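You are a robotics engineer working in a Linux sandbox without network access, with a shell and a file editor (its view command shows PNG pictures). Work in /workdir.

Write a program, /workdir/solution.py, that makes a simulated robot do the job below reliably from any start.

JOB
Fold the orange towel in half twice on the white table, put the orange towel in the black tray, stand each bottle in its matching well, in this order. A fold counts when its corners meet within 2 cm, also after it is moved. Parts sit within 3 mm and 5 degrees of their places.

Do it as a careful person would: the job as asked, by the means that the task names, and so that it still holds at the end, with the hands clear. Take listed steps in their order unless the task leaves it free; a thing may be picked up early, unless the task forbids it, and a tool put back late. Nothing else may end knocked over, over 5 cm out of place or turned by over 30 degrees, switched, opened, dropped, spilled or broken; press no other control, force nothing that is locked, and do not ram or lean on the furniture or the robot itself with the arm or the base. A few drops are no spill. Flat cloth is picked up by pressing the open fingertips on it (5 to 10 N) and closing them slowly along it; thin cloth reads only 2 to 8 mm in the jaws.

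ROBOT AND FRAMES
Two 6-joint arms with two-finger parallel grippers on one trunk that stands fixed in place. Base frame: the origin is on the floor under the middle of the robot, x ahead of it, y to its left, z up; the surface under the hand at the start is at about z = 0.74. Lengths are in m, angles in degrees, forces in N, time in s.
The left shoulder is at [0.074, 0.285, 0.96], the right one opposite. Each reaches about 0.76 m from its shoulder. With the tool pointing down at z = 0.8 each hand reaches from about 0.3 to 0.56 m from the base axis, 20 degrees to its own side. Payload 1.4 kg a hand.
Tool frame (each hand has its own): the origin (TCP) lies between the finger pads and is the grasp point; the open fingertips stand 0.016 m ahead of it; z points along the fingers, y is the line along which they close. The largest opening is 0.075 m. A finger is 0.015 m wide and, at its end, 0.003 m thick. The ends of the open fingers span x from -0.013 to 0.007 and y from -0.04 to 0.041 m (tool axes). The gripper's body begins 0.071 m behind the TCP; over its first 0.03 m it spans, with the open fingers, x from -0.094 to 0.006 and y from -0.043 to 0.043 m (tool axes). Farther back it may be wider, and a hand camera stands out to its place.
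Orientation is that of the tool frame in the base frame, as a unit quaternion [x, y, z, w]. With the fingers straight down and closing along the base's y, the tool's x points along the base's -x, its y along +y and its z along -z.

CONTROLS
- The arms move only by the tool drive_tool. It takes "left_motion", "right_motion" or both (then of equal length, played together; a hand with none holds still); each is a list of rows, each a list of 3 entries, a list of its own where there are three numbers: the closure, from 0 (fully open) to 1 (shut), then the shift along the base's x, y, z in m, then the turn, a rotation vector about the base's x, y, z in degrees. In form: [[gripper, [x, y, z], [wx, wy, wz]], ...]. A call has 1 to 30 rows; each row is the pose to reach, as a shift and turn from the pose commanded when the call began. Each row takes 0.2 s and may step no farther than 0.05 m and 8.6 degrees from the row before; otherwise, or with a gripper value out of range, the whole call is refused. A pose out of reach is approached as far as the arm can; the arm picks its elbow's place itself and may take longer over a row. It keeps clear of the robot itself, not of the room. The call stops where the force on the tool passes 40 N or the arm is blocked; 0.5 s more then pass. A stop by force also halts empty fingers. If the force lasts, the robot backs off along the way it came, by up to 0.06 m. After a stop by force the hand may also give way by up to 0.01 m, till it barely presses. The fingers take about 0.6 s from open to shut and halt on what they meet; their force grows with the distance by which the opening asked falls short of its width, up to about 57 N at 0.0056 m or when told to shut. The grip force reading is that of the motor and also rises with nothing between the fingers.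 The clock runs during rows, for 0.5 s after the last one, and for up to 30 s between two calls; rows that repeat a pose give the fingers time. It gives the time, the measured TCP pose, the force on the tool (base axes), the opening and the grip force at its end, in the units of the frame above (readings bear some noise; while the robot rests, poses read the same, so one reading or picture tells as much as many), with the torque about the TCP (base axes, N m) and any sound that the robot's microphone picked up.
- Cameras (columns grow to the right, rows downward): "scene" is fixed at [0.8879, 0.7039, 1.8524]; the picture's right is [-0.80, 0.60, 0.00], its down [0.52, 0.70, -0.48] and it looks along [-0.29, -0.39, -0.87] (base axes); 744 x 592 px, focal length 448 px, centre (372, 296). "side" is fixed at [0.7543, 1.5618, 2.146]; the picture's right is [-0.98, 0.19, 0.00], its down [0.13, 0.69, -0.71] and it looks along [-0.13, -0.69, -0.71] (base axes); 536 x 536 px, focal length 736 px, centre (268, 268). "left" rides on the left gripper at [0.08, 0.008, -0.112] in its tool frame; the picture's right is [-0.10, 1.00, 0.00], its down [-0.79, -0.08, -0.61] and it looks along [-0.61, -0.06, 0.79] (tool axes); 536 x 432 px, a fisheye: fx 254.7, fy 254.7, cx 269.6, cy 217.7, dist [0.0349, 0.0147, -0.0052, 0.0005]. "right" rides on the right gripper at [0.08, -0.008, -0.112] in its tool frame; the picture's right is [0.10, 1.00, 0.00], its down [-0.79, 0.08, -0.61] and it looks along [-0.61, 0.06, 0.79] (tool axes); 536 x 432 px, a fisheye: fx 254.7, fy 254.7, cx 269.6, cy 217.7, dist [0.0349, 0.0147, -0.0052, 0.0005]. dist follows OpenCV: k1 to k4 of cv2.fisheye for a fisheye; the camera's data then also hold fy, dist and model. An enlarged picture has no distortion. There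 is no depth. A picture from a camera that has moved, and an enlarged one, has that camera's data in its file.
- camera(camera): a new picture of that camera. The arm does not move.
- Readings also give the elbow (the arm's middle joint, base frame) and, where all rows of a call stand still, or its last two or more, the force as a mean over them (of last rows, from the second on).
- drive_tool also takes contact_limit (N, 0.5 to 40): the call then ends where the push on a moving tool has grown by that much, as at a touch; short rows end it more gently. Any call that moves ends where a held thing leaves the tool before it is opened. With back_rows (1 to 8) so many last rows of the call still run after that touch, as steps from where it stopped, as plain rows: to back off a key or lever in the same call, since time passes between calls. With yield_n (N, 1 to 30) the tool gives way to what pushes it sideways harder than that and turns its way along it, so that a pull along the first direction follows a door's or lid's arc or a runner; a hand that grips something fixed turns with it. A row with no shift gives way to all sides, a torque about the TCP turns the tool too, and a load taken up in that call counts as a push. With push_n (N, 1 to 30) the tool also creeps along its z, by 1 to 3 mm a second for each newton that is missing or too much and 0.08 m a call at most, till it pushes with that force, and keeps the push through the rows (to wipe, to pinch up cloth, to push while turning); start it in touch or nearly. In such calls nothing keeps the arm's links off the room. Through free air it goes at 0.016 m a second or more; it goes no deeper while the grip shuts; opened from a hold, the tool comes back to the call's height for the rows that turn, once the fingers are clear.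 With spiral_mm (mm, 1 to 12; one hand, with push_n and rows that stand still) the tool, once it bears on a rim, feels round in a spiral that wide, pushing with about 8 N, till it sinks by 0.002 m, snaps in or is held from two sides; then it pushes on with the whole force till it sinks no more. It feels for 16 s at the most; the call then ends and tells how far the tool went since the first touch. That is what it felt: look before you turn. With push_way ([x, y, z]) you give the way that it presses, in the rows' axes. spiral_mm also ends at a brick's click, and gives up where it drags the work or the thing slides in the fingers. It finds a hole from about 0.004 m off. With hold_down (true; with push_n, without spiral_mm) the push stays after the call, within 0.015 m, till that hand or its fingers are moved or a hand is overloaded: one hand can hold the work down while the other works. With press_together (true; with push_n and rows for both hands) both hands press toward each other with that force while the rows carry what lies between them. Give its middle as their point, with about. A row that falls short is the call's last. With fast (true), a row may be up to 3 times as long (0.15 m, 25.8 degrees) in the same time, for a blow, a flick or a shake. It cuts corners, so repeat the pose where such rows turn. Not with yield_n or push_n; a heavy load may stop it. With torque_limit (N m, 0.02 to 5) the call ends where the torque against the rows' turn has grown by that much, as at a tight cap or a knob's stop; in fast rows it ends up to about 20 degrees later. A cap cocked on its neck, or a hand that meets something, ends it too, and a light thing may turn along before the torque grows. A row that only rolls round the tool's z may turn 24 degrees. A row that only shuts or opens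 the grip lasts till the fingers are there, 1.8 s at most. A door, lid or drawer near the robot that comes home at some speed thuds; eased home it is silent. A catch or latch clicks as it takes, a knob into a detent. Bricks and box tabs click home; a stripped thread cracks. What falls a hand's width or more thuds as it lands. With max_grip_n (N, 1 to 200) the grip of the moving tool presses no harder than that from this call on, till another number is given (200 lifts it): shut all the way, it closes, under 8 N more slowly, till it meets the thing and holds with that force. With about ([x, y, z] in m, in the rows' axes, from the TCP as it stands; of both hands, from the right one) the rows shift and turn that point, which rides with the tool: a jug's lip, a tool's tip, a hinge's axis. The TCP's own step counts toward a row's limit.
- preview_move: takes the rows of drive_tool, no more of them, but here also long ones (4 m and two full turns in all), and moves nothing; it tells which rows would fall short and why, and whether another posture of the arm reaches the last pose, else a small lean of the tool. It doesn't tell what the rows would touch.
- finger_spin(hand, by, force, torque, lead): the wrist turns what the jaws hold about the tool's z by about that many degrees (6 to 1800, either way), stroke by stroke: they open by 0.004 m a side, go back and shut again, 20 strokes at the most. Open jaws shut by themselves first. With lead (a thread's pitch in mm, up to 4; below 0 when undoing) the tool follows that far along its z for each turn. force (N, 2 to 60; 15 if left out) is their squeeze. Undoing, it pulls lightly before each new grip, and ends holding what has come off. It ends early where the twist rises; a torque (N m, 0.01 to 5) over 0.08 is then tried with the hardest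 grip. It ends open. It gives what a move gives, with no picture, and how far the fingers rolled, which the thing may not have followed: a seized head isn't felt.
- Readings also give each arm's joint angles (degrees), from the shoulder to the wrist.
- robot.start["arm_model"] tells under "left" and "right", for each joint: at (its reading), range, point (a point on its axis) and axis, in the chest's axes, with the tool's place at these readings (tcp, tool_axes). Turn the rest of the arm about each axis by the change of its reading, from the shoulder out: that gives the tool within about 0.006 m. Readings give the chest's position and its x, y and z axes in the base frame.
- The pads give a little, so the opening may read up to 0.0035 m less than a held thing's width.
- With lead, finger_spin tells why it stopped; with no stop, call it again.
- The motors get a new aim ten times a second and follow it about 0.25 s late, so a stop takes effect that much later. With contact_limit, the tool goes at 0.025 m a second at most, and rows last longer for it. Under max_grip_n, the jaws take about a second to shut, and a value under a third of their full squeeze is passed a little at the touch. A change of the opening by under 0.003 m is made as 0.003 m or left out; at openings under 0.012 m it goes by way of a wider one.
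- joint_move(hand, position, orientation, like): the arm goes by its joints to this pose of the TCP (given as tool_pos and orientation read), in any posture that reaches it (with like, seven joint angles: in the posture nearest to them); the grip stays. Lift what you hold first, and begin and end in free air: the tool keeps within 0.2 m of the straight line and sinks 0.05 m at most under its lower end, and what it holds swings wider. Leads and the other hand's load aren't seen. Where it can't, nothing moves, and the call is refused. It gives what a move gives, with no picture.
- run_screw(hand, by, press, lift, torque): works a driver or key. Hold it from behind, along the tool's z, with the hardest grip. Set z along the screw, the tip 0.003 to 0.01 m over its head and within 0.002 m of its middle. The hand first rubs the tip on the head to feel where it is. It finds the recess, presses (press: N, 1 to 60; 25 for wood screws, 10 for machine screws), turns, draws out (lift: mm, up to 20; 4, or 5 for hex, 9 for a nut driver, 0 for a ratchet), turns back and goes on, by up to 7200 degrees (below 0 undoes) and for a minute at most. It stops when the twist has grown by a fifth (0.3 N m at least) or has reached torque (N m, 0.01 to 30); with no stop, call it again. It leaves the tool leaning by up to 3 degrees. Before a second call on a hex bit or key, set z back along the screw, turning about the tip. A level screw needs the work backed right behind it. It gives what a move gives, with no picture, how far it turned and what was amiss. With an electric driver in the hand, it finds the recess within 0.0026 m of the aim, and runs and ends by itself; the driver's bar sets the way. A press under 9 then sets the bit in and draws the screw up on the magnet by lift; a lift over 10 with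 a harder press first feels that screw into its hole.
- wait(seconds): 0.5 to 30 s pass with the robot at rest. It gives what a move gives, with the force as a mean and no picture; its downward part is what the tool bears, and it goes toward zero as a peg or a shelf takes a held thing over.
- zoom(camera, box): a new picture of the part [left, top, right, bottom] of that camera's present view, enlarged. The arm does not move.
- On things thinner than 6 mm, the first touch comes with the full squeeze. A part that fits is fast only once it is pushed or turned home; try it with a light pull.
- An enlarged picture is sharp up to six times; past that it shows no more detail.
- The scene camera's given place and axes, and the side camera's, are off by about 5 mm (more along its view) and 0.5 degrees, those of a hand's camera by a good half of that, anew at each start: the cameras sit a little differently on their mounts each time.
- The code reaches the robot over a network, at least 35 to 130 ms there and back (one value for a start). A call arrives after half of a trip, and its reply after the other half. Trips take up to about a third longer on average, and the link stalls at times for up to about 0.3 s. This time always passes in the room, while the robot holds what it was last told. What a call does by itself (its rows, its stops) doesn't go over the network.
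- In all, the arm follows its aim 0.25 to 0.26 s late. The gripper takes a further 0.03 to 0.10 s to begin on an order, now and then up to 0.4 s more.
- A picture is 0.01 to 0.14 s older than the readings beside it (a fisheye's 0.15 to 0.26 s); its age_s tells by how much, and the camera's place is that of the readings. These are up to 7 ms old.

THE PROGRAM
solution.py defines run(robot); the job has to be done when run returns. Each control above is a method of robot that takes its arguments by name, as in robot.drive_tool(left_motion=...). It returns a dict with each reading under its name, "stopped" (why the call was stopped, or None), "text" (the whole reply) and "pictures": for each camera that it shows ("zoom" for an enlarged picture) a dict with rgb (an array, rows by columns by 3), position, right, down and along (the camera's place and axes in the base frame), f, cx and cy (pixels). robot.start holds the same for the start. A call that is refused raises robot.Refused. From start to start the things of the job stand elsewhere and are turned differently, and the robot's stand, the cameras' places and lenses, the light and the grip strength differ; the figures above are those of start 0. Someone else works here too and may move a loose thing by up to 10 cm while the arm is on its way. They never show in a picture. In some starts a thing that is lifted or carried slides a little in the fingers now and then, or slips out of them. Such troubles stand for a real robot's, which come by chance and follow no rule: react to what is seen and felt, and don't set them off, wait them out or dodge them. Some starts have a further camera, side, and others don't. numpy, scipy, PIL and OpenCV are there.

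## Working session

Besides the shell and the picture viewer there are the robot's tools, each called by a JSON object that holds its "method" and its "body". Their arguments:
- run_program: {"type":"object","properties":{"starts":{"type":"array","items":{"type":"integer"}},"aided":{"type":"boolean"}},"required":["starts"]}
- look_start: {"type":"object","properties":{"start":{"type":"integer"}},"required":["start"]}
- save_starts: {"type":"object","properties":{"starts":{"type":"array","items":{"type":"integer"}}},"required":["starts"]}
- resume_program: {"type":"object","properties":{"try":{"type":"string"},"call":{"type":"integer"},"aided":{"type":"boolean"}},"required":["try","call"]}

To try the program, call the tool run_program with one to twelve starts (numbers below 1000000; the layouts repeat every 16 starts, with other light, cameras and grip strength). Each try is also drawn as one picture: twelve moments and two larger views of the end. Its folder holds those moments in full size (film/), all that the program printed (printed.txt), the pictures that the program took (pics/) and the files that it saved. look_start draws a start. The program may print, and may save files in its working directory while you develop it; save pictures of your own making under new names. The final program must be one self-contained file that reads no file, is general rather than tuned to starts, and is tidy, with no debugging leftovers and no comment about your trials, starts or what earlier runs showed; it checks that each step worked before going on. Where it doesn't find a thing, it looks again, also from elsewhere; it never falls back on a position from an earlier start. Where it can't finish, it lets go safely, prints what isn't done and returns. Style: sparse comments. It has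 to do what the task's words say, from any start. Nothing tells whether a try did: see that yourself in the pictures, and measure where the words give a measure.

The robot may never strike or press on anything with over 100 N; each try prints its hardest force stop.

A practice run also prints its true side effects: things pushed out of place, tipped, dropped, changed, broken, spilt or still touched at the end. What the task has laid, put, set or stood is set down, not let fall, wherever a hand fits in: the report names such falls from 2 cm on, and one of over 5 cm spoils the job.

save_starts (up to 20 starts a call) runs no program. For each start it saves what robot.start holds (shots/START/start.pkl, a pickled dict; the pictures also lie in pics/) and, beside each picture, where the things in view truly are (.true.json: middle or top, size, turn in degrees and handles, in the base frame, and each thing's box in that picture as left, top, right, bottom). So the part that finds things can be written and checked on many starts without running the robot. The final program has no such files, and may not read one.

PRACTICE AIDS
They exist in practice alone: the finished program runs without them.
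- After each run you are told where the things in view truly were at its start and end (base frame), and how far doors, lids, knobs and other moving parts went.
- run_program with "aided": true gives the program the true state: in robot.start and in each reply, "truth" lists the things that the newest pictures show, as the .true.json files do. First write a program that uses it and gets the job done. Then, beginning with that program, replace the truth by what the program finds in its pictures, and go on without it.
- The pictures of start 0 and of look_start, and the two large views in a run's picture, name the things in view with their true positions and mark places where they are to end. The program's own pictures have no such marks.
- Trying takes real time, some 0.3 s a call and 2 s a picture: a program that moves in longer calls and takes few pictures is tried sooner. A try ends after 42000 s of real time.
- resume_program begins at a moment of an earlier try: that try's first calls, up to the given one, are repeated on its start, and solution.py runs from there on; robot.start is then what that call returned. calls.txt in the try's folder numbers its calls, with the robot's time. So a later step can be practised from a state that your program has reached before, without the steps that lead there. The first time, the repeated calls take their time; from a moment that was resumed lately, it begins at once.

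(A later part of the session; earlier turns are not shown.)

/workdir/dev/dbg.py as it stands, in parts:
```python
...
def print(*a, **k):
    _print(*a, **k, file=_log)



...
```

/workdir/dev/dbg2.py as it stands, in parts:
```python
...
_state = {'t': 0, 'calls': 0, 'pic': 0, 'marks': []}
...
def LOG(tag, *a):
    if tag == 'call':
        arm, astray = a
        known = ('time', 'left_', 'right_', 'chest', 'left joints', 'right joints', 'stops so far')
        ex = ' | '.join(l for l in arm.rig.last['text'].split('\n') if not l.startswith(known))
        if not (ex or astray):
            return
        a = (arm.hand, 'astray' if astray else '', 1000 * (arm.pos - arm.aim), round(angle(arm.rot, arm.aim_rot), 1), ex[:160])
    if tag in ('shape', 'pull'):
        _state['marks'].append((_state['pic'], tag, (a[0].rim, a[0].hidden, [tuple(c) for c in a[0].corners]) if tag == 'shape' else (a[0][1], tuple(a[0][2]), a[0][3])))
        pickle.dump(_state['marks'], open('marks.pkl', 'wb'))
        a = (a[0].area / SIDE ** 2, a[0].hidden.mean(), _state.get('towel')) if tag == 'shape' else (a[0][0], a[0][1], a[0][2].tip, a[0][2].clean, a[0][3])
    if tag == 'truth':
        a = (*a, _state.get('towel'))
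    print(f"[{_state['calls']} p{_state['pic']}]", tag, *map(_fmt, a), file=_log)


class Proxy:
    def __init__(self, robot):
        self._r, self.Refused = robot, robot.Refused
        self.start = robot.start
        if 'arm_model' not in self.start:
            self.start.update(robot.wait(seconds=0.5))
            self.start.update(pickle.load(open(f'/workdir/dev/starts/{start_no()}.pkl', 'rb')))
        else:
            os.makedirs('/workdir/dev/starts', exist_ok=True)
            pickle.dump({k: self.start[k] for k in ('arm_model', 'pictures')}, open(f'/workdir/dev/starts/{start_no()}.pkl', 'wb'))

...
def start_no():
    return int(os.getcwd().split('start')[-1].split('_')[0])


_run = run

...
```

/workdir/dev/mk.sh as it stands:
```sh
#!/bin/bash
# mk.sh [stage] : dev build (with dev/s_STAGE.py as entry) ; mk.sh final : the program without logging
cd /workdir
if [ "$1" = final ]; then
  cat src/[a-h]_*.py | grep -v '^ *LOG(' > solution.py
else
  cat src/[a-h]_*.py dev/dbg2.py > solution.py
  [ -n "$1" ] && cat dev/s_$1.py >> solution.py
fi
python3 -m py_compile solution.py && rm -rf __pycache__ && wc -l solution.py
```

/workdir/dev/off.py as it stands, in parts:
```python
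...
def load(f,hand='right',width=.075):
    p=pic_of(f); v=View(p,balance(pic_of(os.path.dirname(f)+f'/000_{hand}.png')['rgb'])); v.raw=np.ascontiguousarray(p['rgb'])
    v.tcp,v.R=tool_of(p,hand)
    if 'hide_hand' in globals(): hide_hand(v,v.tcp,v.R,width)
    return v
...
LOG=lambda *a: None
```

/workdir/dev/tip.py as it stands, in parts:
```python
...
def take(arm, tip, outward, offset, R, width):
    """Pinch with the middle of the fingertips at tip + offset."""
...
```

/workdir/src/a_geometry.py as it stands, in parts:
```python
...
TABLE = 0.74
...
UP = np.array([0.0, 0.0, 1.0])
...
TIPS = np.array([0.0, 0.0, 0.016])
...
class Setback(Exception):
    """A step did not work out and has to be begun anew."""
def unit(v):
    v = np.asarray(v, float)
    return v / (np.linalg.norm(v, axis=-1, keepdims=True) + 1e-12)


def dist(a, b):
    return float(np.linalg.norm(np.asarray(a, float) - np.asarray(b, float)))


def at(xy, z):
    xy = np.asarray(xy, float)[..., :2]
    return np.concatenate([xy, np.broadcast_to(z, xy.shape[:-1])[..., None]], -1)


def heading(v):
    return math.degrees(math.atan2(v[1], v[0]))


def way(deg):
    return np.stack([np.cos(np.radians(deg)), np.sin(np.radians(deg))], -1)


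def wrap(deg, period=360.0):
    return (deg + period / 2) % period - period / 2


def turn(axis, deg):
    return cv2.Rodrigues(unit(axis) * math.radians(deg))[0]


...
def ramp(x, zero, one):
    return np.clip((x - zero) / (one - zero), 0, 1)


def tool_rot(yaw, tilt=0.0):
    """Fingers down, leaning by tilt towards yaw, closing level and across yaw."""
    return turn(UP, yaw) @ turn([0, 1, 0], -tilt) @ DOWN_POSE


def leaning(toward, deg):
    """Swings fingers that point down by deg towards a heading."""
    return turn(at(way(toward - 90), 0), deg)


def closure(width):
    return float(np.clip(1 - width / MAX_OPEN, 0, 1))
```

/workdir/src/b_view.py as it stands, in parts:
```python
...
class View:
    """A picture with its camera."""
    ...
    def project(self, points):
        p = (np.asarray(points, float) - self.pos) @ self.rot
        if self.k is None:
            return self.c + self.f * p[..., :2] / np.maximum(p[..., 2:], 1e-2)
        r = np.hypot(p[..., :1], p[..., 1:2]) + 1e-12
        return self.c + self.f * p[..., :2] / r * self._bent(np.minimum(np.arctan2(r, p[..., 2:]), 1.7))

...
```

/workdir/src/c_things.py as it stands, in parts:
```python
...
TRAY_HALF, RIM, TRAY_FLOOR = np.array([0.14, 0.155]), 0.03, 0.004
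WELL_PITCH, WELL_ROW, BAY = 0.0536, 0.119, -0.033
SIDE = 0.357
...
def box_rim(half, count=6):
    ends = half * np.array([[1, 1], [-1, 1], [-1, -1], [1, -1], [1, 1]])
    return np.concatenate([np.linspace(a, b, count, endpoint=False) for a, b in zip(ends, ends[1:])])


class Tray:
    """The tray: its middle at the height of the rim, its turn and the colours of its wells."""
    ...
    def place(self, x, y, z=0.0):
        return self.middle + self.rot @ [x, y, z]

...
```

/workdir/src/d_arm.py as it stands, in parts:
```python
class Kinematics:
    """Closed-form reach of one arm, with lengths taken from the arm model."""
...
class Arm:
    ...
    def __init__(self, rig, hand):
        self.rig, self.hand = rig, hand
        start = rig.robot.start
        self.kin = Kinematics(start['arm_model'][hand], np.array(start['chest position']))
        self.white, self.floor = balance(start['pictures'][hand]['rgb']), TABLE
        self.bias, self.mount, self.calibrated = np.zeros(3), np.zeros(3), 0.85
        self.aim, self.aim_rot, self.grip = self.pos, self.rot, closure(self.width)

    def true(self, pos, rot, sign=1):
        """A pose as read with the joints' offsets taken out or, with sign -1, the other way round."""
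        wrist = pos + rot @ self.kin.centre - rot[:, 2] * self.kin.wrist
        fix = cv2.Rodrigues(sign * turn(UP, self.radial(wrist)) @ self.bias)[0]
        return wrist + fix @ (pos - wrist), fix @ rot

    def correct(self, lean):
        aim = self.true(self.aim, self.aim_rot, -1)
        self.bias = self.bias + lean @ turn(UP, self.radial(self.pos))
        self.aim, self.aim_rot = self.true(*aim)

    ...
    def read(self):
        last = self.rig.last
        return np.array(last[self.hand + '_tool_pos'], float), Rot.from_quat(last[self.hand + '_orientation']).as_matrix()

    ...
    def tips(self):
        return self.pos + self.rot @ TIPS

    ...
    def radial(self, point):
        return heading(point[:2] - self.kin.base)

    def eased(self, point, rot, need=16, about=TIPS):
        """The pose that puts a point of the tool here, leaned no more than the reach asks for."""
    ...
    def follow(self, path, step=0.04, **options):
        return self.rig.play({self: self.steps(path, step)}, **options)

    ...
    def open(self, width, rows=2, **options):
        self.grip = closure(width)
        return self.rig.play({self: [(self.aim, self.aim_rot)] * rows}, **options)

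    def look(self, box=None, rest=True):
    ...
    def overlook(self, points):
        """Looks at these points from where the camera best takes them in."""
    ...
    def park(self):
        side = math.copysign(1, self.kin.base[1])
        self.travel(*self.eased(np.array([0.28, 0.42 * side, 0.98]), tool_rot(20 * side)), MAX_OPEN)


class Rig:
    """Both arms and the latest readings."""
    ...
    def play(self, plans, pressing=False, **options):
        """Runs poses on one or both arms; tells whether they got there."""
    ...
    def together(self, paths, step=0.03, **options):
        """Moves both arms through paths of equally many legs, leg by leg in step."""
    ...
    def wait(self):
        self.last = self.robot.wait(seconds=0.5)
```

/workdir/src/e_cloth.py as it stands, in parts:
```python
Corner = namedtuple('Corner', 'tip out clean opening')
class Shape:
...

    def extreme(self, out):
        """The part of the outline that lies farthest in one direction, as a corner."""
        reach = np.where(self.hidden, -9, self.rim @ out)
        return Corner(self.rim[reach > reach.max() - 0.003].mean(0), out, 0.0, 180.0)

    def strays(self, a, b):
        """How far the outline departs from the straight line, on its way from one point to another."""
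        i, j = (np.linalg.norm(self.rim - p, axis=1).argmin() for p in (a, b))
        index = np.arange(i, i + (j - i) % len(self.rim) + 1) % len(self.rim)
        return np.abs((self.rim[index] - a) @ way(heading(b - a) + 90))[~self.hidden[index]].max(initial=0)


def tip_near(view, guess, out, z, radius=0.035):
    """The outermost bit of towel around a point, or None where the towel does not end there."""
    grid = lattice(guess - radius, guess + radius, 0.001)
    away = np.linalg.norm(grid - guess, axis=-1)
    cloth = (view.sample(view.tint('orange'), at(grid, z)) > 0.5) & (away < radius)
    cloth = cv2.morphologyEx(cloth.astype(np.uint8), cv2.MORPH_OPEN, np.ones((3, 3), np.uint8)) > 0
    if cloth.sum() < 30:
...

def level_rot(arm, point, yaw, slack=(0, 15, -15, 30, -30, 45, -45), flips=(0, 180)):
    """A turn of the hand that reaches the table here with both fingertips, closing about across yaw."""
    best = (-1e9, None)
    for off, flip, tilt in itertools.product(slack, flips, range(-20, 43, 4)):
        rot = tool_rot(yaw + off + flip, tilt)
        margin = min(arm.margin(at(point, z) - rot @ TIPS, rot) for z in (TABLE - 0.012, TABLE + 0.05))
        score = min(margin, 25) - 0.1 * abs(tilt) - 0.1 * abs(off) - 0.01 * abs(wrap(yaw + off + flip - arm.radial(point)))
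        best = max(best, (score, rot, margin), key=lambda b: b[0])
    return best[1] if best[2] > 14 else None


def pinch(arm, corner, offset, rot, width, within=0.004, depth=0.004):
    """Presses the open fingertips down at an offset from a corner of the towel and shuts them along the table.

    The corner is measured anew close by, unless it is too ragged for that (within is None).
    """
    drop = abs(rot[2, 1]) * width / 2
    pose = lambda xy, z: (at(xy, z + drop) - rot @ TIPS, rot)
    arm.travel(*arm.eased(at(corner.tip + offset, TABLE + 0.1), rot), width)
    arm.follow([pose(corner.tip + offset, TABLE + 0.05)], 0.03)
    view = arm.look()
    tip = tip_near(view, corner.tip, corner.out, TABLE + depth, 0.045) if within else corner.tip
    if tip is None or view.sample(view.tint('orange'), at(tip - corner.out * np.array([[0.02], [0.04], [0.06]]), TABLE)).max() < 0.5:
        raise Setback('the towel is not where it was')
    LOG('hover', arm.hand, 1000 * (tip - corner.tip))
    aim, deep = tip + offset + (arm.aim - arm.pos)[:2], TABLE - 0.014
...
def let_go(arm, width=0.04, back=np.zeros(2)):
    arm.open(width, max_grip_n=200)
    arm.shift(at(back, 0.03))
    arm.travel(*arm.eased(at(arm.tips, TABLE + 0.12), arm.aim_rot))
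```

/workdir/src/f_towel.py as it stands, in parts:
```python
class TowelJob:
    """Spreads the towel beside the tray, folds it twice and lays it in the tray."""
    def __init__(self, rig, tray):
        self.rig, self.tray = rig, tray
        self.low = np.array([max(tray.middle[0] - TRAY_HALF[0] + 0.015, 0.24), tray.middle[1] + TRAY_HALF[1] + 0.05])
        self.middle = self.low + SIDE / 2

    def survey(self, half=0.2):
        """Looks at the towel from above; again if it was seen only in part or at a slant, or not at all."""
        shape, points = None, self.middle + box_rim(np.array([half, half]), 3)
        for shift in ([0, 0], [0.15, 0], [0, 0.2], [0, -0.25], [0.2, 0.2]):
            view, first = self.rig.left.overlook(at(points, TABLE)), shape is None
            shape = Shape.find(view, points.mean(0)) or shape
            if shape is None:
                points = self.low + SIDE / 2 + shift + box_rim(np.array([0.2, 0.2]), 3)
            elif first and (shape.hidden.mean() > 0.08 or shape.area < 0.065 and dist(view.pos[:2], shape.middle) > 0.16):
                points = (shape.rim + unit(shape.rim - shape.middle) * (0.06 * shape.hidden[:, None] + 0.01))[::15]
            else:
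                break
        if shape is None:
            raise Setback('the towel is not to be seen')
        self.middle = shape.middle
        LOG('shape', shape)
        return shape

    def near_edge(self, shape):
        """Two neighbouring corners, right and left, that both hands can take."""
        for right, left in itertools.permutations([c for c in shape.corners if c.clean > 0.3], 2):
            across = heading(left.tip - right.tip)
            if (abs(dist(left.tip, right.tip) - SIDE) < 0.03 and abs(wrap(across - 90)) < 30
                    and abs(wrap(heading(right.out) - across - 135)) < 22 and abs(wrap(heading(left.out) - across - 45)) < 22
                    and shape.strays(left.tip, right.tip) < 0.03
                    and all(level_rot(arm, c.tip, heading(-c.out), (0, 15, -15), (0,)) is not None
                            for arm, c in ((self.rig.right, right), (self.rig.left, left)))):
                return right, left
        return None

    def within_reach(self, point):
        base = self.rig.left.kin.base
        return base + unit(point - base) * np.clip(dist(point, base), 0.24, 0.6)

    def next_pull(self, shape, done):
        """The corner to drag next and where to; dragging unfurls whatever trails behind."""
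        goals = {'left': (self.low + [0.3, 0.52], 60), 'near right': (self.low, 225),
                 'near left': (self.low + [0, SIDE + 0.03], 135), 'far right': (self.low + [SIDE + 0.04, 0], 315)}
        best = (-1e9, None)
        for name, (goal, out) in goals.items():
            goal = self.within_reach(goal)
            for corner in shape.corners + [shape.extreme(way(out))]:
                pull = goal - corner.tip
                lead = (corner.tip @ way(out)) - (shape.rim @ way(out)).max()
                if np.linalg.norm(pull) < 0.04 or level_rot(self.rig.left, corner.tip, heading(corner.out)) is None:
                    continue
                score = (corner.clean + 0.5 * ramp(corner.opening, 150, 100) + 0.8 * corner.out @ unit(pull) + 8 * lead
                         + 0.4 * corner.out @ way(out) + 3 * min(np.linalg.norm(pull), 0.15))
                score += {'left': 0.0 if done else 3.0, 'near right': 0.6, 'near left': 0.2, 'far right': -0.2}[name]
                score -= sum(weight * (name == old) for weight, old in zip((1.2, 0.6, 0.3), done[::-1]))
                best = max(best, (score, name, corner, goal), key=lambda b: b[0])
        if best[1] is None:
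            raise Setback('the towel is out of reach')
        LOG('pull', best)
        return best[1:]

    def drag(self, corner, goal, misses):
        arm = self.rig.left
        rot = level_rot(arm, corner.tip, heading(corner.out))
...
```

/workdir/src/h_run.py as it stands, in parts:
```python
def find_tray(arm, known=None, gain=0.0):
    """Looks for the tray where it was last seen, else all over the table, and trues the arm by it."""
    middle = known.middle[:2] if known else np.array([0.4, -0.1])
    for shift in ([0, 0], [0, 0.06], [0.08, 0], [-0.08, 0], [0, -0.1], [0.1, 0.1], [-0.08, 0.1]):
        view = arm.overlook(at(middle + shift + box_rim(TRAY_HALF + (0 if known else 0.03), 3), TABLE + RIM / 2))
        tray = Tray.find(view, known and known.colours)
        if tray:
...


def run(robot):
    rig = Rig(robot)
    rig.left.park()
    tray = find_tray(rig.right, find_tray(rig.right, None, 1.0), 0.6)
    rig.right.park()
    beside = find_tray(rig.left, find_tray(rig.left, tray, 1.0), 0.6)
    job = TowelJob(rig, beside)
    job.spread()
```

View /tmp/m.png

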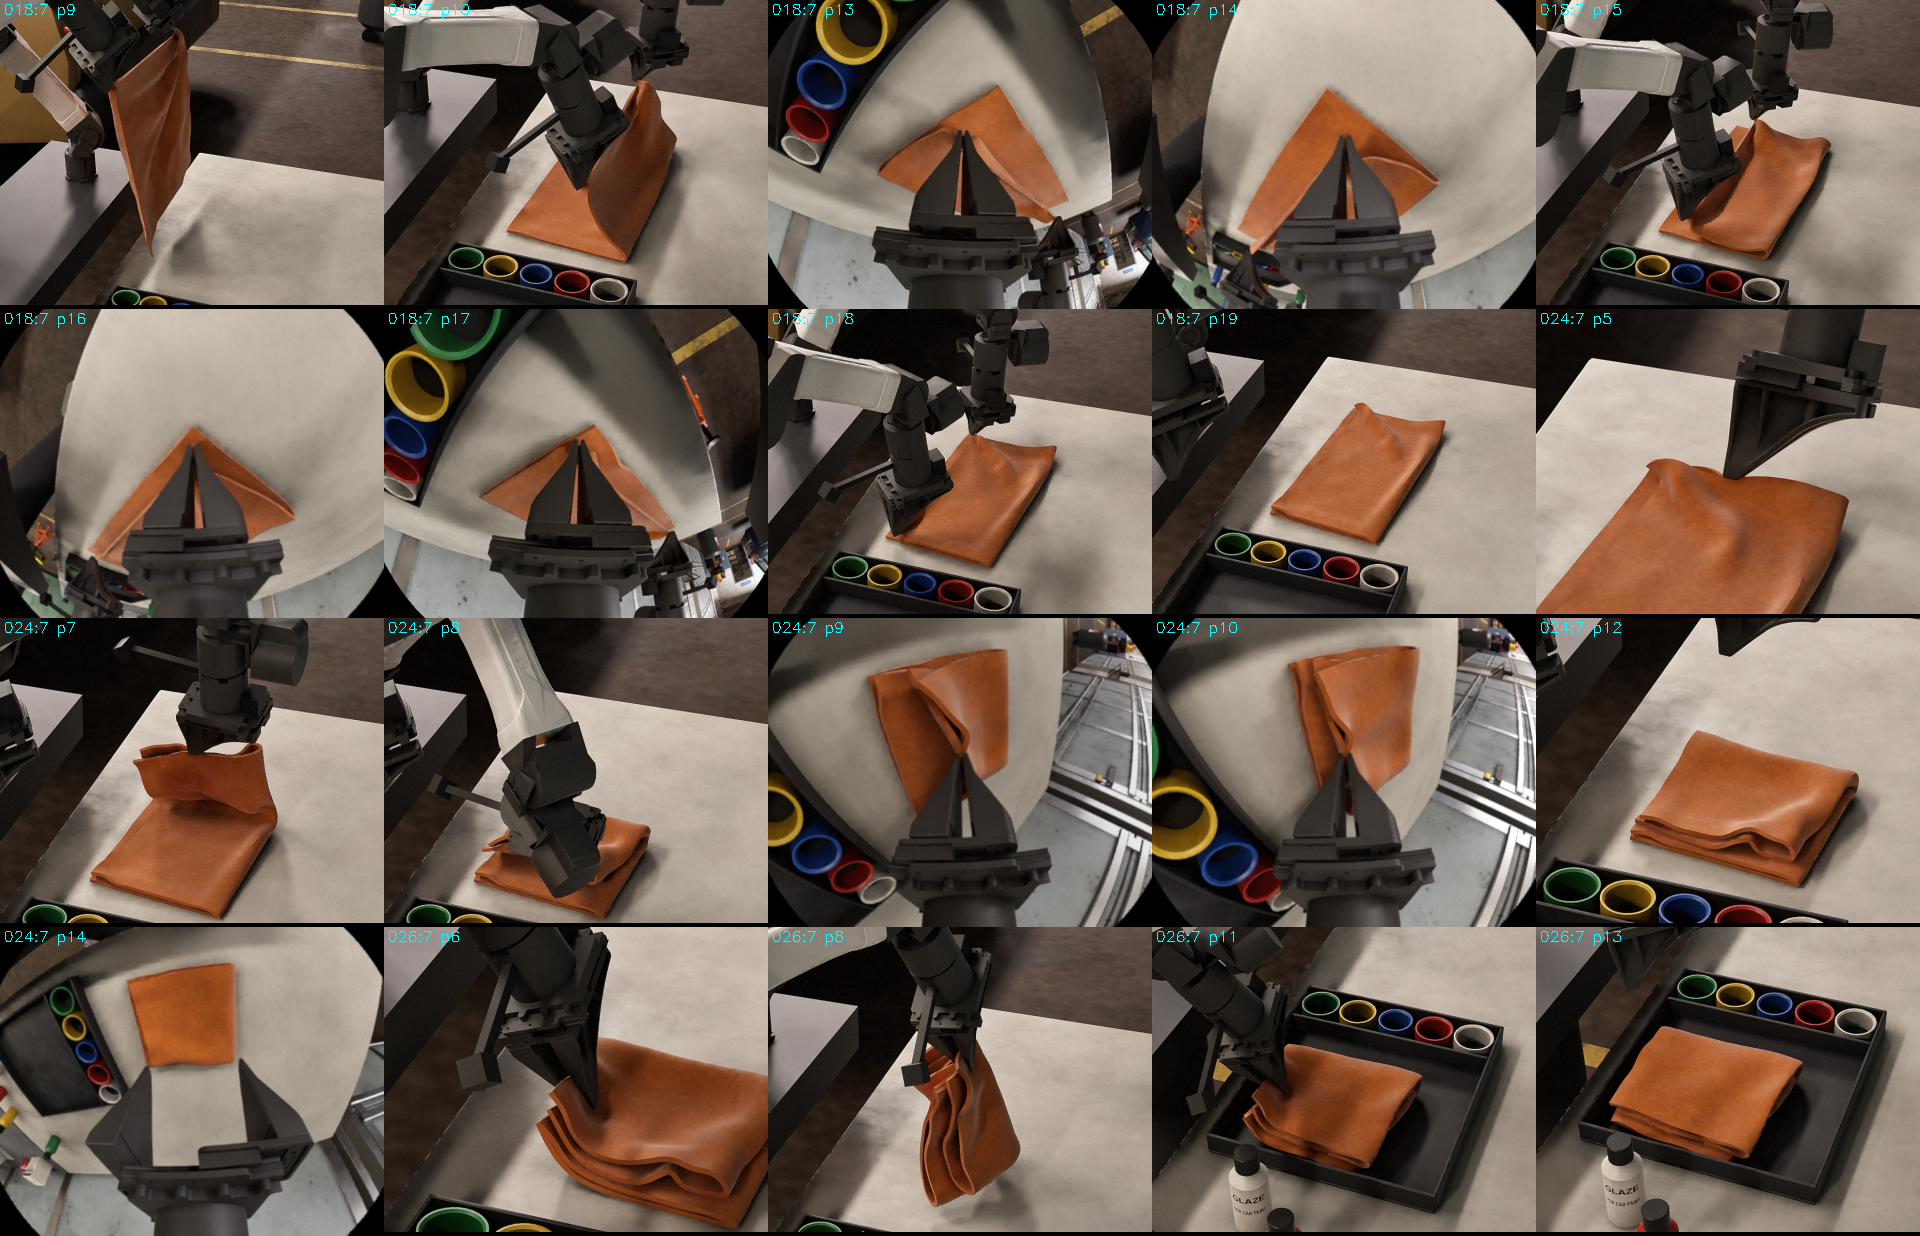

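```bash
cd /workdir && python3 - <<'E'
s=open('src/e_cloth.py').read()
a=s.index("    def extreme("); b=s.index("    def strays")
s=s[:a]+'''    def extreme(self, out):
        """The part of the outline that lies farthest in one direction, as a corner."""
        reach = np.where(self.hidden, -9, self.rim @ out)
        return Corner(self.rim[reach > reach.max() - 0.003].mean(0), out, 0.0, 180.0)

    def corner(self, toward):
        """What serves best as the corner that points about this way."""
        out = way(toward)
        return max(self.corners + [self.extreme(out)],
                   key=lambda c: c.clean + 0.4 * ramp(c.opening, 150, 100) + 0.8 * c.out @ out + 10 * c.tip @ out)

    def oblong(self):
        """The corners of the least rectangle round it, near right, near left, far left, far right, and how full that is."""
        middle, size, spin = cv2.minAreaRect(self.rim.astype(np.float32))
        box = cv2.boxPoints((middle, size, spin)).astype(float)
        return np.array([box[(box @ way(out)).argmax()] for out in (225, 135, 45, 315)]), self.area / (size[0] * size[1])

'''+s[b:]
a=s.index("def level_rot("); b=s.index("def pinch(")
s=s[:a]+'''def grip_rot(arm, point, yaw, slack=(0,), bank=np.eye(3)):
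    """A turn of the hand that reaches the table here and closes about across yaw, or None."""
    best = (-1e9, None)
    for off, tilt in itertools.product(slack, range(-20, 43, 4)):
        rot = bank @ tool_rot(yaw + off, tilt)
        margin = min(arm.margin(at(point, z) - rot @ TIPS, rot) for z in (TABLE - 0.012, TABLE + 0.05))
        score = min(margin, 25) - 0.1 * abs(tilt) - 0.1 * abs(wrap(off, 180)) - 0.01 * abs(wrap(yaw + off - arm.radial(point)))
        best = max(best, (score, rot, margin), key=lambda b: b[0])
    return best[1] if best[2] > 14 else None


def scoop_rot(arm, point, inward, yaw, bank=25):
    """As grip_rot, banked so that the outer finger stands on the table and the inner one over the towel."""
    return grip_rot(arm, point, yaw, (0, -10, 10), leaning(heading(inward), bank))


'''+s[b:]
s=s.replace('''    drop = abs(rot[2, 1]) * width / 2
''','''    if rot is None:
        raise Setback('the towel is out of reach')
    drop = abs(rot[2, 1]) * width / 2
''')
s=s.replace('''    arm.shift(at(back, 0.03))
''','''    arm.shift(at(back, 0.015))
''')
open('src/e_cloth.py','w').write(s)

s=open('src/f_towel.py').read()
s=s.replace("max(tray.middle[0] - TRAY_HALF[0] + 0.015, 0.24), tray.middle[1] + TRAY_HALF[1] + 0.05])","max(self.brink + 0.04, 0.29), tray.middle[1] + TRAY_HALF[1] + 0.055])")
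s=s.replace("        self.low = np","        self.brink = tray.middle[0] - TRAY_HALF[0] - 0.01\n        self.low = np")
s=s.replace("(shape.hidden.mean() > 0.08 or shape.area","(shape.hidden.mean() > 0.15 or shape.hidden[shape.rim[:, 0] < shape.middle[0]].any()\n                            or shape.area")
a=s.index("    def near_edge(")
s=s[:a]+'''    def near_edge(self, shape):
        """Two neighbouring corners, right and left, that the hands can take."""
        for right, left in itertools.permutations([c for c in shape.corners if c.clean > 0.3], 2):
            across = heading(left.tip - right.tip)
            if (abs(dist(left.tip, right.tip) - SIDE) < 0.03 and abs(wrap(across - 90)) < 25 and shape.strays(left.tip, right.tip) < 0.025
                    and abs(wrap(heading(right.out) - across - 135)) < 22 and abs(wrap(heading(left.out) - across - 45)) < 22
                    and min(right.tip[0], left.tip[0]) > max(self.brink + 0.005, 0.25) and right.tip[1] > self.low[1] - 0.04
                    and all(scoop_rot(arm, c.tip, way(across - 90), across) is not None
                            for arm, c in ((self.rig.right, right), (self.rig.left, left)))):
                return right, left
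        return None

    def tip_rot(self, corner):
        return grip_rot(self.rig.left, corner.tip, heading(corner.out), [a + b for a in (0, 180) for b in range(-45, 46, 15)])

    def next_pull(self, shape, last):
        """The corner to drag next and where to; dragging unfurls whatever trails behind."""
        corners = {name: shape.corner(out) for name, out in (('NR', 225), ('NL', 135), ('FL', 45), ('FR', 315))}
        corners['L'] = shape.extreme(way(90))
        square = {'NR': [0, 0], 'NL': [0, SIDE], 'FL': [SIDE, SIDE], 'FR': [SIDE, 0]}
        wide = {'NR': [0, 0], 'NL': [0.02, 0.51], 'FL': [0.36, 0.5], 'FR': [SIDE + 0.03, -0.02], 'L': [0.28, 0.52]}
        if last is None and shape.area < 0.5 * SIDE ** 2:
            wishes = [('L', wide, 0.1)]
        elif corners['NR'].clean < 0.3:
            wishes = [('FL', wide, 0.09), ('NR', wide, 0.05)]
        elif corners['NL'].clean < 0.3:
            wishes = [('NR', wide, 0.14), ('FR', wide, 0.11), ('NL', wide, 0.06)]
        else:
            wishes = [(name, square, least) for least in (0.1, 0.05, 0.025) for name in square]
        base = self.rig.left.kin.base
        for name, goals, least in wishes + [(name, wide, 0.04) for name in ('FL', 'FR', 'NR', 'NL', 'L')]:
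            corner, goal = corners[name], self.low + goals[name]
            goal = base + unit(goal - base) * min(dist(goal, base), 0.68)
            if (name != last and dist(goal, corner.tip) > least and unit(goal - corner.tip) @ corner.out > -0.2
                    and corner.tip[0] > max(self.brink, 0.22) and self.tip_rot(corner) is not None):
                LOG('pull', (0.0, name, corner, goal))
                return name, corner, goal
        return 'C', Corner(shape.middle, way(0), 0.0, 180.0), self.low + SIDE / 2

    def drag(self, corner, goal, misses):
        arm, rot = self.rig.left, self.tip_rot(corner)
        inset, within = (0.015, 0.007) if corner.clean > 0.6 and not misses else (0.03 + 0.01 * min(misses, 3), None)
        tip = pinch(arm, corner, -corner.out * inset, rot, 0.06 if within else 0.07, within)
        yaw = heading(-rot[:, 0])
        spin = np.clip(wrap(heading(goal - self.low - SIDE / 2) - heading(corner.out)), -45, 45)
        spin = wrap(np.clip(wrap(yaw + spin - arm.radial(goal)), -90, 90) + arm.radial(goal) - yaw)
        start, end = arm.tips[:2], goal - way(heading(corner.out) + spin) * inset
        path = [arm.eased(at(start + (end - start) * t, arm.floor + 0.03), turn(UP, spin * t) @ rot) for t in (0.25, 0.5, 0.75, 1)]
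        arm.follow(path + [arm.eased(at(end, arm.floor + 0.012), path[-1][1])], 0.03)
        let_go(arm)

    def spread(self):
        last, misses = None, 0
        for _ in range(16):
            shape = self.survey(0.21 if last else 0.15)
            edge = self.near_edge(shape)
            if edge:
                return edge
            name, corner, goal = self.next_pull(shape, last)
            try:
                self.drag(corner, goal, misses)
                last, misses = name, 0
            except Setback as setback:
                LOG('setback', setback)
                let_go(self.rig.left)
                last, misses = name if misses else last, misses + 1
        raise Setback('the towel would not lie flat')

    def carry(self, paths, step):
        if not self.rig.together(paths, step) and self.rig.last['stopped'] or any(arm.width < 0.001 for arm in paths):
            raise Setback('the towel left the fingers')

    def fold_across(self, right, left):
        """Hangs the towel from its near edge, lays half of it down and brings the held edge onto the other."""
        corners = {self.rig.right: right, self.rig.left: left}
        sign = {self.rig.right: 1, self.rig.left: -1}
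        across = heading(left.tip - right.tip)
        shift = {}
        for arm, corner in corners.items():
            offset = sign[arm] * 0.03 * way(across) + 0.012 * way(across - 90)
            arm.overlook(at(corner.tip + box_rim(np.array([0.04, 0.04]), 1), TABLE)) if False else None
            pinch(arm, corner, offset, scoop_rot(arm, corner.tip + offset, way(across - 90), across), 0.06)
            shift[arm] = arm.tips[:2] - corner.tip - offset
        half = dist(left.tip, right.tip) / 2 - 0.034
        start, goal = (left.tip + right.tip) / 2, self.low + [0, SIDE / 2]

        def hold(arm, middle, z, yaw, bank):
            point = at(middle - sign[arm] * half * way(yaw) + shift[arm], z)
            return arm.eased(point, leaning(yaw - 90, bank) @ tool_rot(yaw))

        legs = [(start + [0.04, 0], 0.9, across, 20), ((start + goal) / 2, 1.0, (across + 90) / 2, 20), (goal - [0.06, 0], 1.13, 90, 20)]
        self.carry({arm: [hold(arm, *leg) for leg in legs] for arm in corners}, 0.03)
        self.rig.wait()
        LOG('snap', self.rig, at(goal, 0.95), 0.28)
        legs = [(0.0, 1.075), (0.075, 1.01), (0.195, 0.9), (0.115, 0.87)]
        self.carry({arm: [hold(arm, goal + [x, 0], z, 90, 10) for x, z in legs] for arm in corners}, 0.03)
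        lower = {}
        for arm in corners:
            guess, out = goal - sign[arm] * SIDE / 2 * way(90) + shift[arm], way(180 + 45 * sign[arm])
            lower[arm] = tip_near(arm.look(), guess, out, arm.floor + 0.004, 0.08)
            LOG('lower', arm.hand, guess, lower[arm])
            if lower[arm] is None:
                raise Setback('the towel did not lie down straight')
        across = heading(np.subtract(*(lower[arm] - shift[arm] for arm in corners)) * -1)
        LOG('truth', across)

        def over(arm, short, height, bank):
            point = lower[arm] + sign[arm] * 0.03 * way(across) + (0.01 + short) * way(across - 90)
            return arm.eased(at(point, arm.floor + height), leaning(across - 90, bank) @ tool_rot(across))

        self.carry({arm: [over(arm, *leg) for leg in ((0.1, 0.12, 15), (0.055, 0.07, 25), (0.025, 0.035, 35))] for arm in corners}, 0.02)
        for arm in corners:
            seen = tip_near(arm.look(), lower[arm], way(across + 90 + 45 * sign[arm]), arm.floor + 0.004)
            LOG('lower', arm.hand, None if seen is None else 1000 * (seen - lower[arm]))
            lower[arm] = (lower[arm] if seen is None else seen) + (arm.aim - arm.pos)[:2]
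        self.carry({arm: [over(arm, 0.0, 0.014, 38)] for arm in corners}, 0.02)
        LOG('snap', self.rig, at(goal + [0.08, 0], 0.77), 0.22)
        for arm in corners:
            arm.grip = closure(0.025)
        self.rig.play({arm: [(arm.aim, arm.aim_rot)] * 2 for arm in corners}, max_grip_n=200)
        self.rig.together({arm: [over(arm, -0.025, 0.025, 38), over(arm, -0.03, 0.13, 20)] for arm in corners}, 0.02)
        self.rig.right.park()
        self.middle = goal + [SIDE / 4, 0]

    def measure(self, length, half):
        """The towel's corners if it lies as a rectangle of this length across and half a side deep."""
        shape = self.survey(half)
        box, full = shape.oblong()
        size = dist(box[0], box[1]), dist(box[0], box[3])
        LOG('oblong', size, full, heading(box[1] - box[0]))
        LOG('snap', self.rig, at(shape.middle, 0.75), length * 0.65)
        if abs(size[0] - length) > 0.04 or abs(size[1] - SIDE / 2) > 0.035 or full < 0.8:
            raise Setback('the fold came out crooked')
        across = unit(box[1] - box[0])
        inward = way(heading(across) - 90)
        return shape.extreme(unit(-inward - across)), shape.extreme(unit(across - inward)), across, inward

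    def fold_along(self):
        """Takes the left end of the strip and turns it over onto the right end."""
        arm = self.rig.left
        right, left, across, inward = self.measure(SIDE, 0.16)
        yaw, offset = heading(inward), 0.085 * inward - 0.012 * across
        pinch(arm, left, offset, scoop_rot(arm, left.tip + offset, -across, yaw), 0.06, depth=0.007)
        start, end = arm.tips[:2], right.tip + 0.085 * inward

        def pose(share, height, lean):
            return arm.eased(at(start + (end - start) * share, arm.floor + height), leaning(yaw + 90, lean) @ tool_rot(yaw))

        arc = [(0.12, 0.08, -15), (0.32, 0.12, 0), (0.53, 0.12, 15), (0.73, 0.1, 30), (0.9, 0.065, 45)]
        self.carry({arm: [pose(*leg) for leg in arc]}, 0.03)
        seen = tip_near(arm.look(), right.tip, right.out, arm.floor + 0.007)
        LOG('lower', None if seen is None else 1000 * (seen - right.tip))
        end = (right.tip if seen is None else seen) + 0.085 * inward + (arm.aim - arm.pos)[:2]
        self.carry({arm: [pose(1.0, 0.03, 45)]}, 0.02)
        LOG('snap', self.rig, at(end + across * 0.07, 0.77), 0.14)
        arm.open(0.03, max_grip_n=200)
        arm.follow([pose(1.1, 0.06, 45), pose(1.0, 0.16, 15)], 0.02)
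        self.middle = end + across * SIDE / 4

    def stow(self, tray):
        """Lifts the folded towel by its open end and lays it in the tray, towards the robot."""
        arm = self.rig.right
        corner, _, across, inward = self.measure(SIDE / 2, 0.11)
        self.rig.left.park()
        corner = corner._replace(tip=corner.tip + (tray.middle - self.tray.middle)[:2])
        yaw, offset = heading(inward), 0.08 * inward + 0.02 * across
        pinch(arm, corner, offset, scoop_rot(arm, corner.tip + offset, across, yaw, 22), 0.072, depth=0.012)
        start, bay, into = arm.tips[:2], tray.place(0, BAY)[:2], tray.rot[:2, 0]

        def pose(point, height, toward, bank):
            return arm.eased(at(point, arm.floor + height), leaning(toward, bank) @ tool_rot(toward + 90))

        def lifted(ahead, height, bank):
            return arm.eased(at(start + ahead * across, arm.floor + height), leaning(yaw + 90, bank) @ tool_rot(yaw))

        self.carry({arm: [lifted(0.03, 0.12, 22), lifted(0.08, 0.2, 15), lifted(0.07, 0.26, 15)]}, 0.03)
        LOG('snap', self.rig, at(start, 0.88), 0.2)
        legs = [(0.09, 0.26, 10), (0.09, 0.2, 10), (0.05, 0.16, 15), (-0.01, 0.11, 20), (-0.055, 0.05, 25), (-0.065, 0.021, 25)]
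        spin = lambda ahead, height, bank: arm.eased(at(bay + ahead * into, arm.floor + height), leaning(heading(into), bank) @ tool_rot(heading(into) - 90))
        self.carry({arm: [spin(*leg) for leg in legs[:1]]}, 0.03)
        self.carry({arm: [spin(*leg) for leg in legs[1:]]}, 0.02)
        LOG('snap', self.rig, at(bay, 0.77), 0.18)
        arm.open(0.035, max_grip_n=200)
        arm.follow([spin(-0.08, 0.035, 25), spin(-0.1, 0.12, 25)], 0.02)
        arm.overlook(at(bay + box_rim(np.array([0.11, 0.11]), 2), TABLE))
        LOG('snap', self.rig, at(bay, 0.76), 0.16)


'''
open('src/f_towel.py','w').write(s)
E
python3 - <<'E'
import pickle,numpy as np
exec(open('/workdir/dev/off.py').read())
s=pickle.load(open('/workdir/shots/0/start.pkl','rb'))
k=Kinematics(s['arm_model']['right'],np.array(s['chest position']))
for yaw in (-90,-70,-50):
  print(yaw,[round(k.margin(np.array([x,y,.78]),leaning(0,25)@tool_rot(yaw))) for x,y in ((.26,-.21),(.4,-.21),(.41,-.11),(.3,-.11))])
E
```

```text
-90 [-2, 25, 9, -4]
-70 [1, 32, 29, 18]
-50 [4, 35, 47, 25]
```

```bash
cd /workdir && python3 - <<'E'
s=open('src/f_towel.py').read()
s=s.replace("            arm.overlook(at(corner.tip + box_rim(np.array([0.04, 0.04]), 1), TABLE)) if False else None\n","")
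a=s.index("    def stow(")
s=s[:a]+'''    def stow(self):
        """Lifts the folded towel by its open end and lays it in the tray, moving towards that end."""
        arm = self.rig.right
        corner, _, across, inward = self.measure(SIDE / 2, 0.11)
        self.rig.left.park()
        offset = 0.08 * inward + 0.02 * across
        rot = scoop_rot(arm, corner.tip + offset, across, heading(inward), 22)
        pinch(arm, corner, offset, rot, 0.072, depth=0.012)
        start, bay, into = arm.tips[:2], self.tray.place(-0.01, BAY + 0.005)[:2], self.tray.rot[:2, 1]

        def pose(origin, toward, ahead, height, bank):
            turned = leaning(heading(toward), bank - 22) @ turn(UP, heading(toward) - heading(across)) @ rot
            return arm.eased(at(origin + ahead * toward, arm.floor + height), turned)

        self.carry({arm: [pose(start, across, *leg) for leg in ((0.03, 0.12, 22), (0.08, 0.2, 15), (0.07, 0.25, 15))]}, 0.03)
        LOG('snap', self.rig, at(start, 0.88), 0.2)
        self.carry({arm: [pose(bay, into, 0.085, 0.25, 10)]}, 0.03)
        legs = [(0.085, 0.2, 10), (0.05, 0.16, 15), (-0.01, 0.11, 18), (-0.055, 0.05, 18), (-0.065, 0.021, 18)]
        self.carry({arm: [pose(bay, into, *leg) for leg in legs]}, 0.02)
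        LOG('snap', self.rig, at(bay, 0.77), 0.18)
        arm.open(0.035, max_grip_n=200)
        arm.follow([pose(bay, into, -0.078, 0.04, 15), pose(bay, into, -0.07, 0.14, 10)], 0.02)
        arm.overlook(at(bay + box_rim(np.array([0.11, 0.11]), 2), TABLE))
        LOG('snap', self.rig, at(bay, 0.76), 0.16)


'''
s=s.replace("across = heading(np.subtract(*(lower[arm] - shift[arm] for arm in corners)) * -1)","across = heading(sum(sign[arm] * (shift[arm] - lower[arm]) for arm in corners))")
open('src/f_towel.py','w').write(s)
s=open('src/d_arm.py').read()
s=s.replace("self.bias, self.mount, self.calibrated = np.zeros(3), np.zeros(3), 0.85","self.bias, self.offset, self.mount, self.calibrated = np.zeros(3), np.zeros(3), np.zeros(3), 0.85")
s=s.replace("return wrist + fix @ (pos - wrist), fix @ rot","return wrist + fix @ (pos - wrist) + sign * self.offset, fix @ rot")
s=s.replace('''    def correct(self, lean):
        aim = self.true(self.aim, self.aim_rot, -1)
        self.bias = self.bias + lean @ turn(UP, self.radial(self.pos))
''','''    def correct(self, lean=np.zeros(3), offset=np.zeros(3)):
        aim = self.true(self.aim, self.aim_rot, -1)
        self.bias, self.offset = self.bias + lean @ turn(UP, self.radial(self.pos)), self.offset + offset
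''')
open('src/d_arm.py','w').write(s)
s=open('src/h_run.py').read()
a=s.index("def run(")
s=s[:a]+'''def true_arms(rig):
    """Levels both arms by the tray and makes them agree on where it stands."""
    rig.left.park()
    tray = find_tray(rig.right, find_tray(rig.right, None, 1.0), 0.6)
    rig.right.park()
    gap = at(find_tray(rig.left, find_tray(rig.left, tray, 1.0), 0.6).middle - tray.middle, 0) / 2
    rig.left.correct(offset=-gap)
    rig.right.correct(offset=gap)
    tray.middle = tray.middle + gap
    LOG('keep', rig, tray)
    return tray


def run(robot):
    rig = Rig(robot)
    job = TowelJob(rig, true_arms(rig))
    edge = job.spread()
    LOG('stage', 'fold1')
    job.fold_across(*edge)
    LOG('stage', 'fold2')
    job.fold_along()
    LOG('stage', 'stow')
    job.stow()
'''
open('src/h_run.py','w').write(s)
s=open('dev/dbg2.py').read()
s=s.replace('''    if tag == 'truth':''','''    if tag == 'keep':
        rig, tray = a
        pickle.dump(({x.hand: (x.bias, x.offset, x.mount) for x in (rig.left, rig.right)}, vars(tray)), open(f'/workdir/dev/starts/{start_no()}_cal.pkl', 'wb'))
        return
    if tag == 'snap':
        if not _state.get('aided'):
            return
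        rig, P, half = a
        if 'scene' not in _state:
            _state['scene'] = View(rig.robot.start['pictures']['scene'], 255.0)
        v = _state['scene']
        c, h = v.project(P), half * v.f / ((P - v.pos) @ v.rot[:, 2])
        H, W = v.rgb.shape[:2]
        rig.robot.zoom(camera='scene', box=[int(max(0, c[0] - h * W / H)), int(max(0, c[1] - h)), int(min(W, c[0] + h * W / H)), int(min(H, c[1] + h))])
        C = _state.get('corners')
        a = () if C is None else ('gaps03/12/all', [round(1000 * x) for x in (dist(C[0], C[3]), dist(C[1], C[2]), max(dist(p, q) for p in C for q in C))], (1000 * C).round().astype(int).tolist())
    if tag == 'truth':''')
s=s.replace('''        if 'arm_model' not in self.start:''','''        _state['aided'] = 'truth' in self.start
        if 'arm_model' not in self.start:''')
s=s.replace('''_run = run''','''def resumed(robot):
    rig = Rig(robot)
    arms, tray = pickle.load(open(f'/workdir/dev/starts/{start_no()}_cal.pkl', 'rb'))
    for arm in (rig.left, rig.right):
        arm.bias, arm.offset, arm.mount = arms[arm.hand]
        arm.aim, arm.aim_rot = arm.pos, arm.rot
    t = Tray(tray['middle'], 0)
    vars(t).update(tray)
    return rig, t


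_run = run''')
s=s.replace("""            self.start.update(robot.wait(seconds=0.5))
""","""            self.start.update(robot.wait(seconds=0.5))
            _state['aided'] = True
""")
open('dev/dbg2.py','w').write(s)
E
dev/mk.sh
```

```text
1119 solution.py
```

{"method": "run_program", "body": {"starts": [0,1,3,12], "aided": true}}

```text
start 0: the program ran to its end; ended at 147 s after 108 calls; force stops 3, the hardest at 56 N; side effects: pk towel is still touched; picture: runs/031_start0/film.png
truly, at the start (base frame, m): orange towel middle [0.423, 0.229, 0.76], its own corners [[0.398, 0.278, 0.743], [0.293, 0.218, 0.743], [0.557, 0.095, 0.746], [0.434, 0.325, 0.747]], 35% lying open; white table top [0.55, 0.065, 0.74], turned -90.0 degrees; black tray top [0.37, -0.158, 0.744], turned -90.0 degrees; glaze bottle middle [0.266, -0.332, 0.795], turned 4.0 degrees; polish bottle middle [0.383, -0.345, 0.795], turned -53.0 degrees; sealant bottle middle [0.661, -0.224, 0.79], turned -32.0 degrees; compound bottle middle [0.274, -0.435, 0.79], turned 103.0 degrees; wax bottle middle [0.682, -0.352, 0.785], turned -171.0 degrees; black tray middle [0.37, -0.125, 0.755], turned -90.0 degrees
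truly, at the end (base frame, m): orange towel middle [0.217, 0.114, 0.866], its own corners [[0.313, 0.235, 0.845], [0.219, 0.071, 1.091], [0.289, 0.159, 0.761], [0.203, 0.126, 0.677]], 13% lying open; white table top [0.55, 0.065, 0.74], turned -90.0 degrees; black tray top [0.37, -0.158, 0.744], turned -90.0 degrees; glaze bottle middle [0.266, -0.332, 0.795], turned 4.0 degrees; polish bottle middle [0.383, -0.345, 0.795], turned -53.0 degrees; sealant bottle middle [0.661, -0.224, 0.79], turned -32.0 degrees; compound bottle middle [0.274, -0.435, 0.79], turned 103.0 degrees; wax bottle middle [0.682, -0.352, 0.785], turned -171.0 degrees; black tray middle [0.37, -0.125, 0.755], turned -90.0 degrees

start 1: the program ran to its end; ended at 231 s after 169 calls; force stops 3, the hardest at 56 N; side effects: none; picture: runs/031_start1/film.png
truly, at the start (base frame, m): orange towel middle [0.506, 0.284, 0.761], its own corners [[0.497, 0.341, 0.743], [0.38, 0.297, 0.743], [0.609, 0.182, 0.745], [0.541, 0.387, 0.744]], 31% lying open; white table top [0.6, 0.065, 0.74], turned -90.0 degrees; black tray top [0.42, -0.158, 0.744], turned -90.0 degrees; glaze bottle middle [0.331, -0.355, 0.795], turned 174.0 degrees; polish bottle middle [0.449, -0.423, 0.795], turned 26.0 degrees; sealant bottle middle [0.375, -0.418, 0.79], turned -113.0 degrees; compound bottle middle [0.449, -0.331, 0.79], turned 153.0 degrees; wax bottle middle [0.698, -0.322, 0.785], turned 121.0 degrees; black tray middle [0.42, -0.125, 0.755], turned -90.0 degrees
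truly, at the end (base frame, m): orange towel middle [0.426, -0.163, 0.757], its own corners [[0.337, -0.235, 0.755], [0.354, -0.253, 0.759], [0.363, -0.255, 0.755], [0.339, -0.245, 0.747]], 26% lying open; white table top [0.6, 0.065, 0.74], turned -90.0 degrees; black tray top [0.42, -0.158, 0.744], turned -90.0 degrees; glaze bottle middle [0.331, -0.355, 0.795], turned 174.0 degrees; polish bottle middle [0.449, -0.423, 0.795], turned 26.0 degrees; sealant bottle middle [0.375, -0.418, 0.79], turned -113.0 degrees; compound bottle middle [0.449, -0.331, 0.79], turned 153.0 degrees; wax bottle middle [0.698, -0.322, 0.785], turned 121.0 degrees; black tray middle [0.42, -0.125, 0.755], turned -90.0 degrees

start 3: the program ran to its end; ended at 253 s after 197 calls; force stops 0; side effects: none; picture: runs/031_start3/film.png
truly, at the start (base frame, m): orange towel middle [0.486, 0.254, 0.76], its own corners [[0.396, 0.308, 0.743], [0.38, 0.19, 0.743], [0.67, 0.215, 0.745], [0.472, 0.356, 0.745]], 33% lying open; white table top [0.6, 0.065, 0.74], turned -90.0 degrees; black tray top [0.42, -0.158, 0.744], turned -90.0 degrees; glaze bottle middle [0.506, -0.456, 0.795], turned -60.0 degrees; polish bottle middle [0.4, -0.483, 0.795], turned 138.0 degrees; sealant bottle middle [0.682, -0.286, 0.79], turned 160.0 degrees; compound bottle middle [0.368, -0.352, 0.79], turned 158.0 degrees; wax bottle middle [0.59, -0.333, 0.785], turned 37.0 degrees; black tray middle [0.42, -0.125, 0.755], turned -90.0 degrees; timing belt middle [0.48, -0.785, 0.751], turned 0.0 degrees; brown kit box lid flap middle [0.435, -0.891, 0.741], turned to 0.0 degrees (shut 90.0, open 0.0)
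truly, at the end (base frame, m): orange towel middle [0.425, -0.161, 0.756], its own corners [[0.348, -0.247, 0.753], [0.331, -0.25, 0.749], [0.339, -0.23, 0.767], [0.358, -0.248, 0.759]], 27% lying open; white table top [0.6, 0.065, 0.74], turned -90.0 degrees; black tray top [0.42, -0.16, 0.744], turned -90.0 degrees; glaze bottle middle [0.506, -0.456, 0.795], turned -60.0 degrees; polish bottle middle [0.4, -0.483, 0.795], turned 138.0 degrees; sealant bottle middle [0.682, -0.286, 0.79], turned 160.0 degrees; compound bottle middle [0.368, -0.352, 0.79], turned 158.0 degrees; wax bottle middle [0.59, -0.333, 0.785], turned 37.0 degrees; black tray middle [0.42, -0.127, 0.755], turned -90.0 degrees
truly, parts that move: brown kit box lid flap turns from 90 (shut) to 0 (open) degrees: 0 at the start, 0 to 0 on the way, 0 at the end

start 12: the program ran to its end; ended at 142 s after 107 calls; force stops 0; side effects: pk towel is still touched; picture: runs/031_start12/film.png
truly, at the start (base frame, m): orange towel middle [0.568, 0.34, 0.758], its own corners [[0.517, 0.393, 0.743], [0.452, 0.284, 0.743], [0.734, 0.286, 0.746], [0.581, 0.444, 0.743]], 36% lying open; white table top [0.65, 0.115, 0.74], turned -90.0 degrees; black tray top [0.47, -0.108, 0.744], turned -90.0 degrees; glaze bottle middle [0.397, -0.325, 0.795], turned 175.0 degrees; polish bottle middle [0.549, -0.28, 0.795], turned -102.0 degrees; sealant bottle middle [0.729, -0.203, 0.79], turned 67.0 degrees; compound bottle middle [0.321, -0.295, 0.79], turned -160.0 degrees; wax bottle middle [0.527, -0.355, 0.785], turned 179.0 degrees; black tray middle [0.47, -0.075, 0.755], turned -90.0 degrees; timing belt middle [0.53, -0.735, 0.751], turned 0.0 degrees; brown kit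 box lid flap middle [0.485, -0.841, 0.741], turned to 0.0 degrees (shut 90.0, open 0.0); brown kit box left lid wing middle [0.374, -0.943, 0.741], turned to 0.0 degrees (shut 90.0, open 0.0)
truly, at the end (base frame, m): orange towel middle [0.503, 0.332, 0.744], its own corners [[0.325, 0.483, 0.743], [0.359, 0.136, 0.771], [0.689, 0.198, 0.748], [0.676, 0.514, 0.743]], 93% lying open; white table top [0.65, 0.115, 0.74], turned -90.0 degrees; black tray top [0.47, -0.108, 0.744], turned -90.0 degrees; glaze bottle middle [0.397, -0.325, 0.795], turned 175.0 degrees; polish bottle middle [0.549, -0.28, 0.795], turned -102.0 degrees; sealant bottle middle [0.729, -0.203, 0.79], turned 67.0 degrees; compound bottle middle [0.321, -0.295, 0.79], turned -160.0 degrees; wax bottle middle [0.527, -0.355, 0.785], turned 179.0 degrees; black tray middle [0.47, -0.075, 0.755], turned -90.0 degrees
truly, parts that move: brown kit box lid flap turns from 90 (shut) to 0 (open) degrees: 0 at the start, 0 to 0 on the way, 0 at the end; brown kit box left lid wing turns from 90 (shut) to 0 (open) degrees: 0 at the start, 0 to 0 on the way, 0 at the end
```

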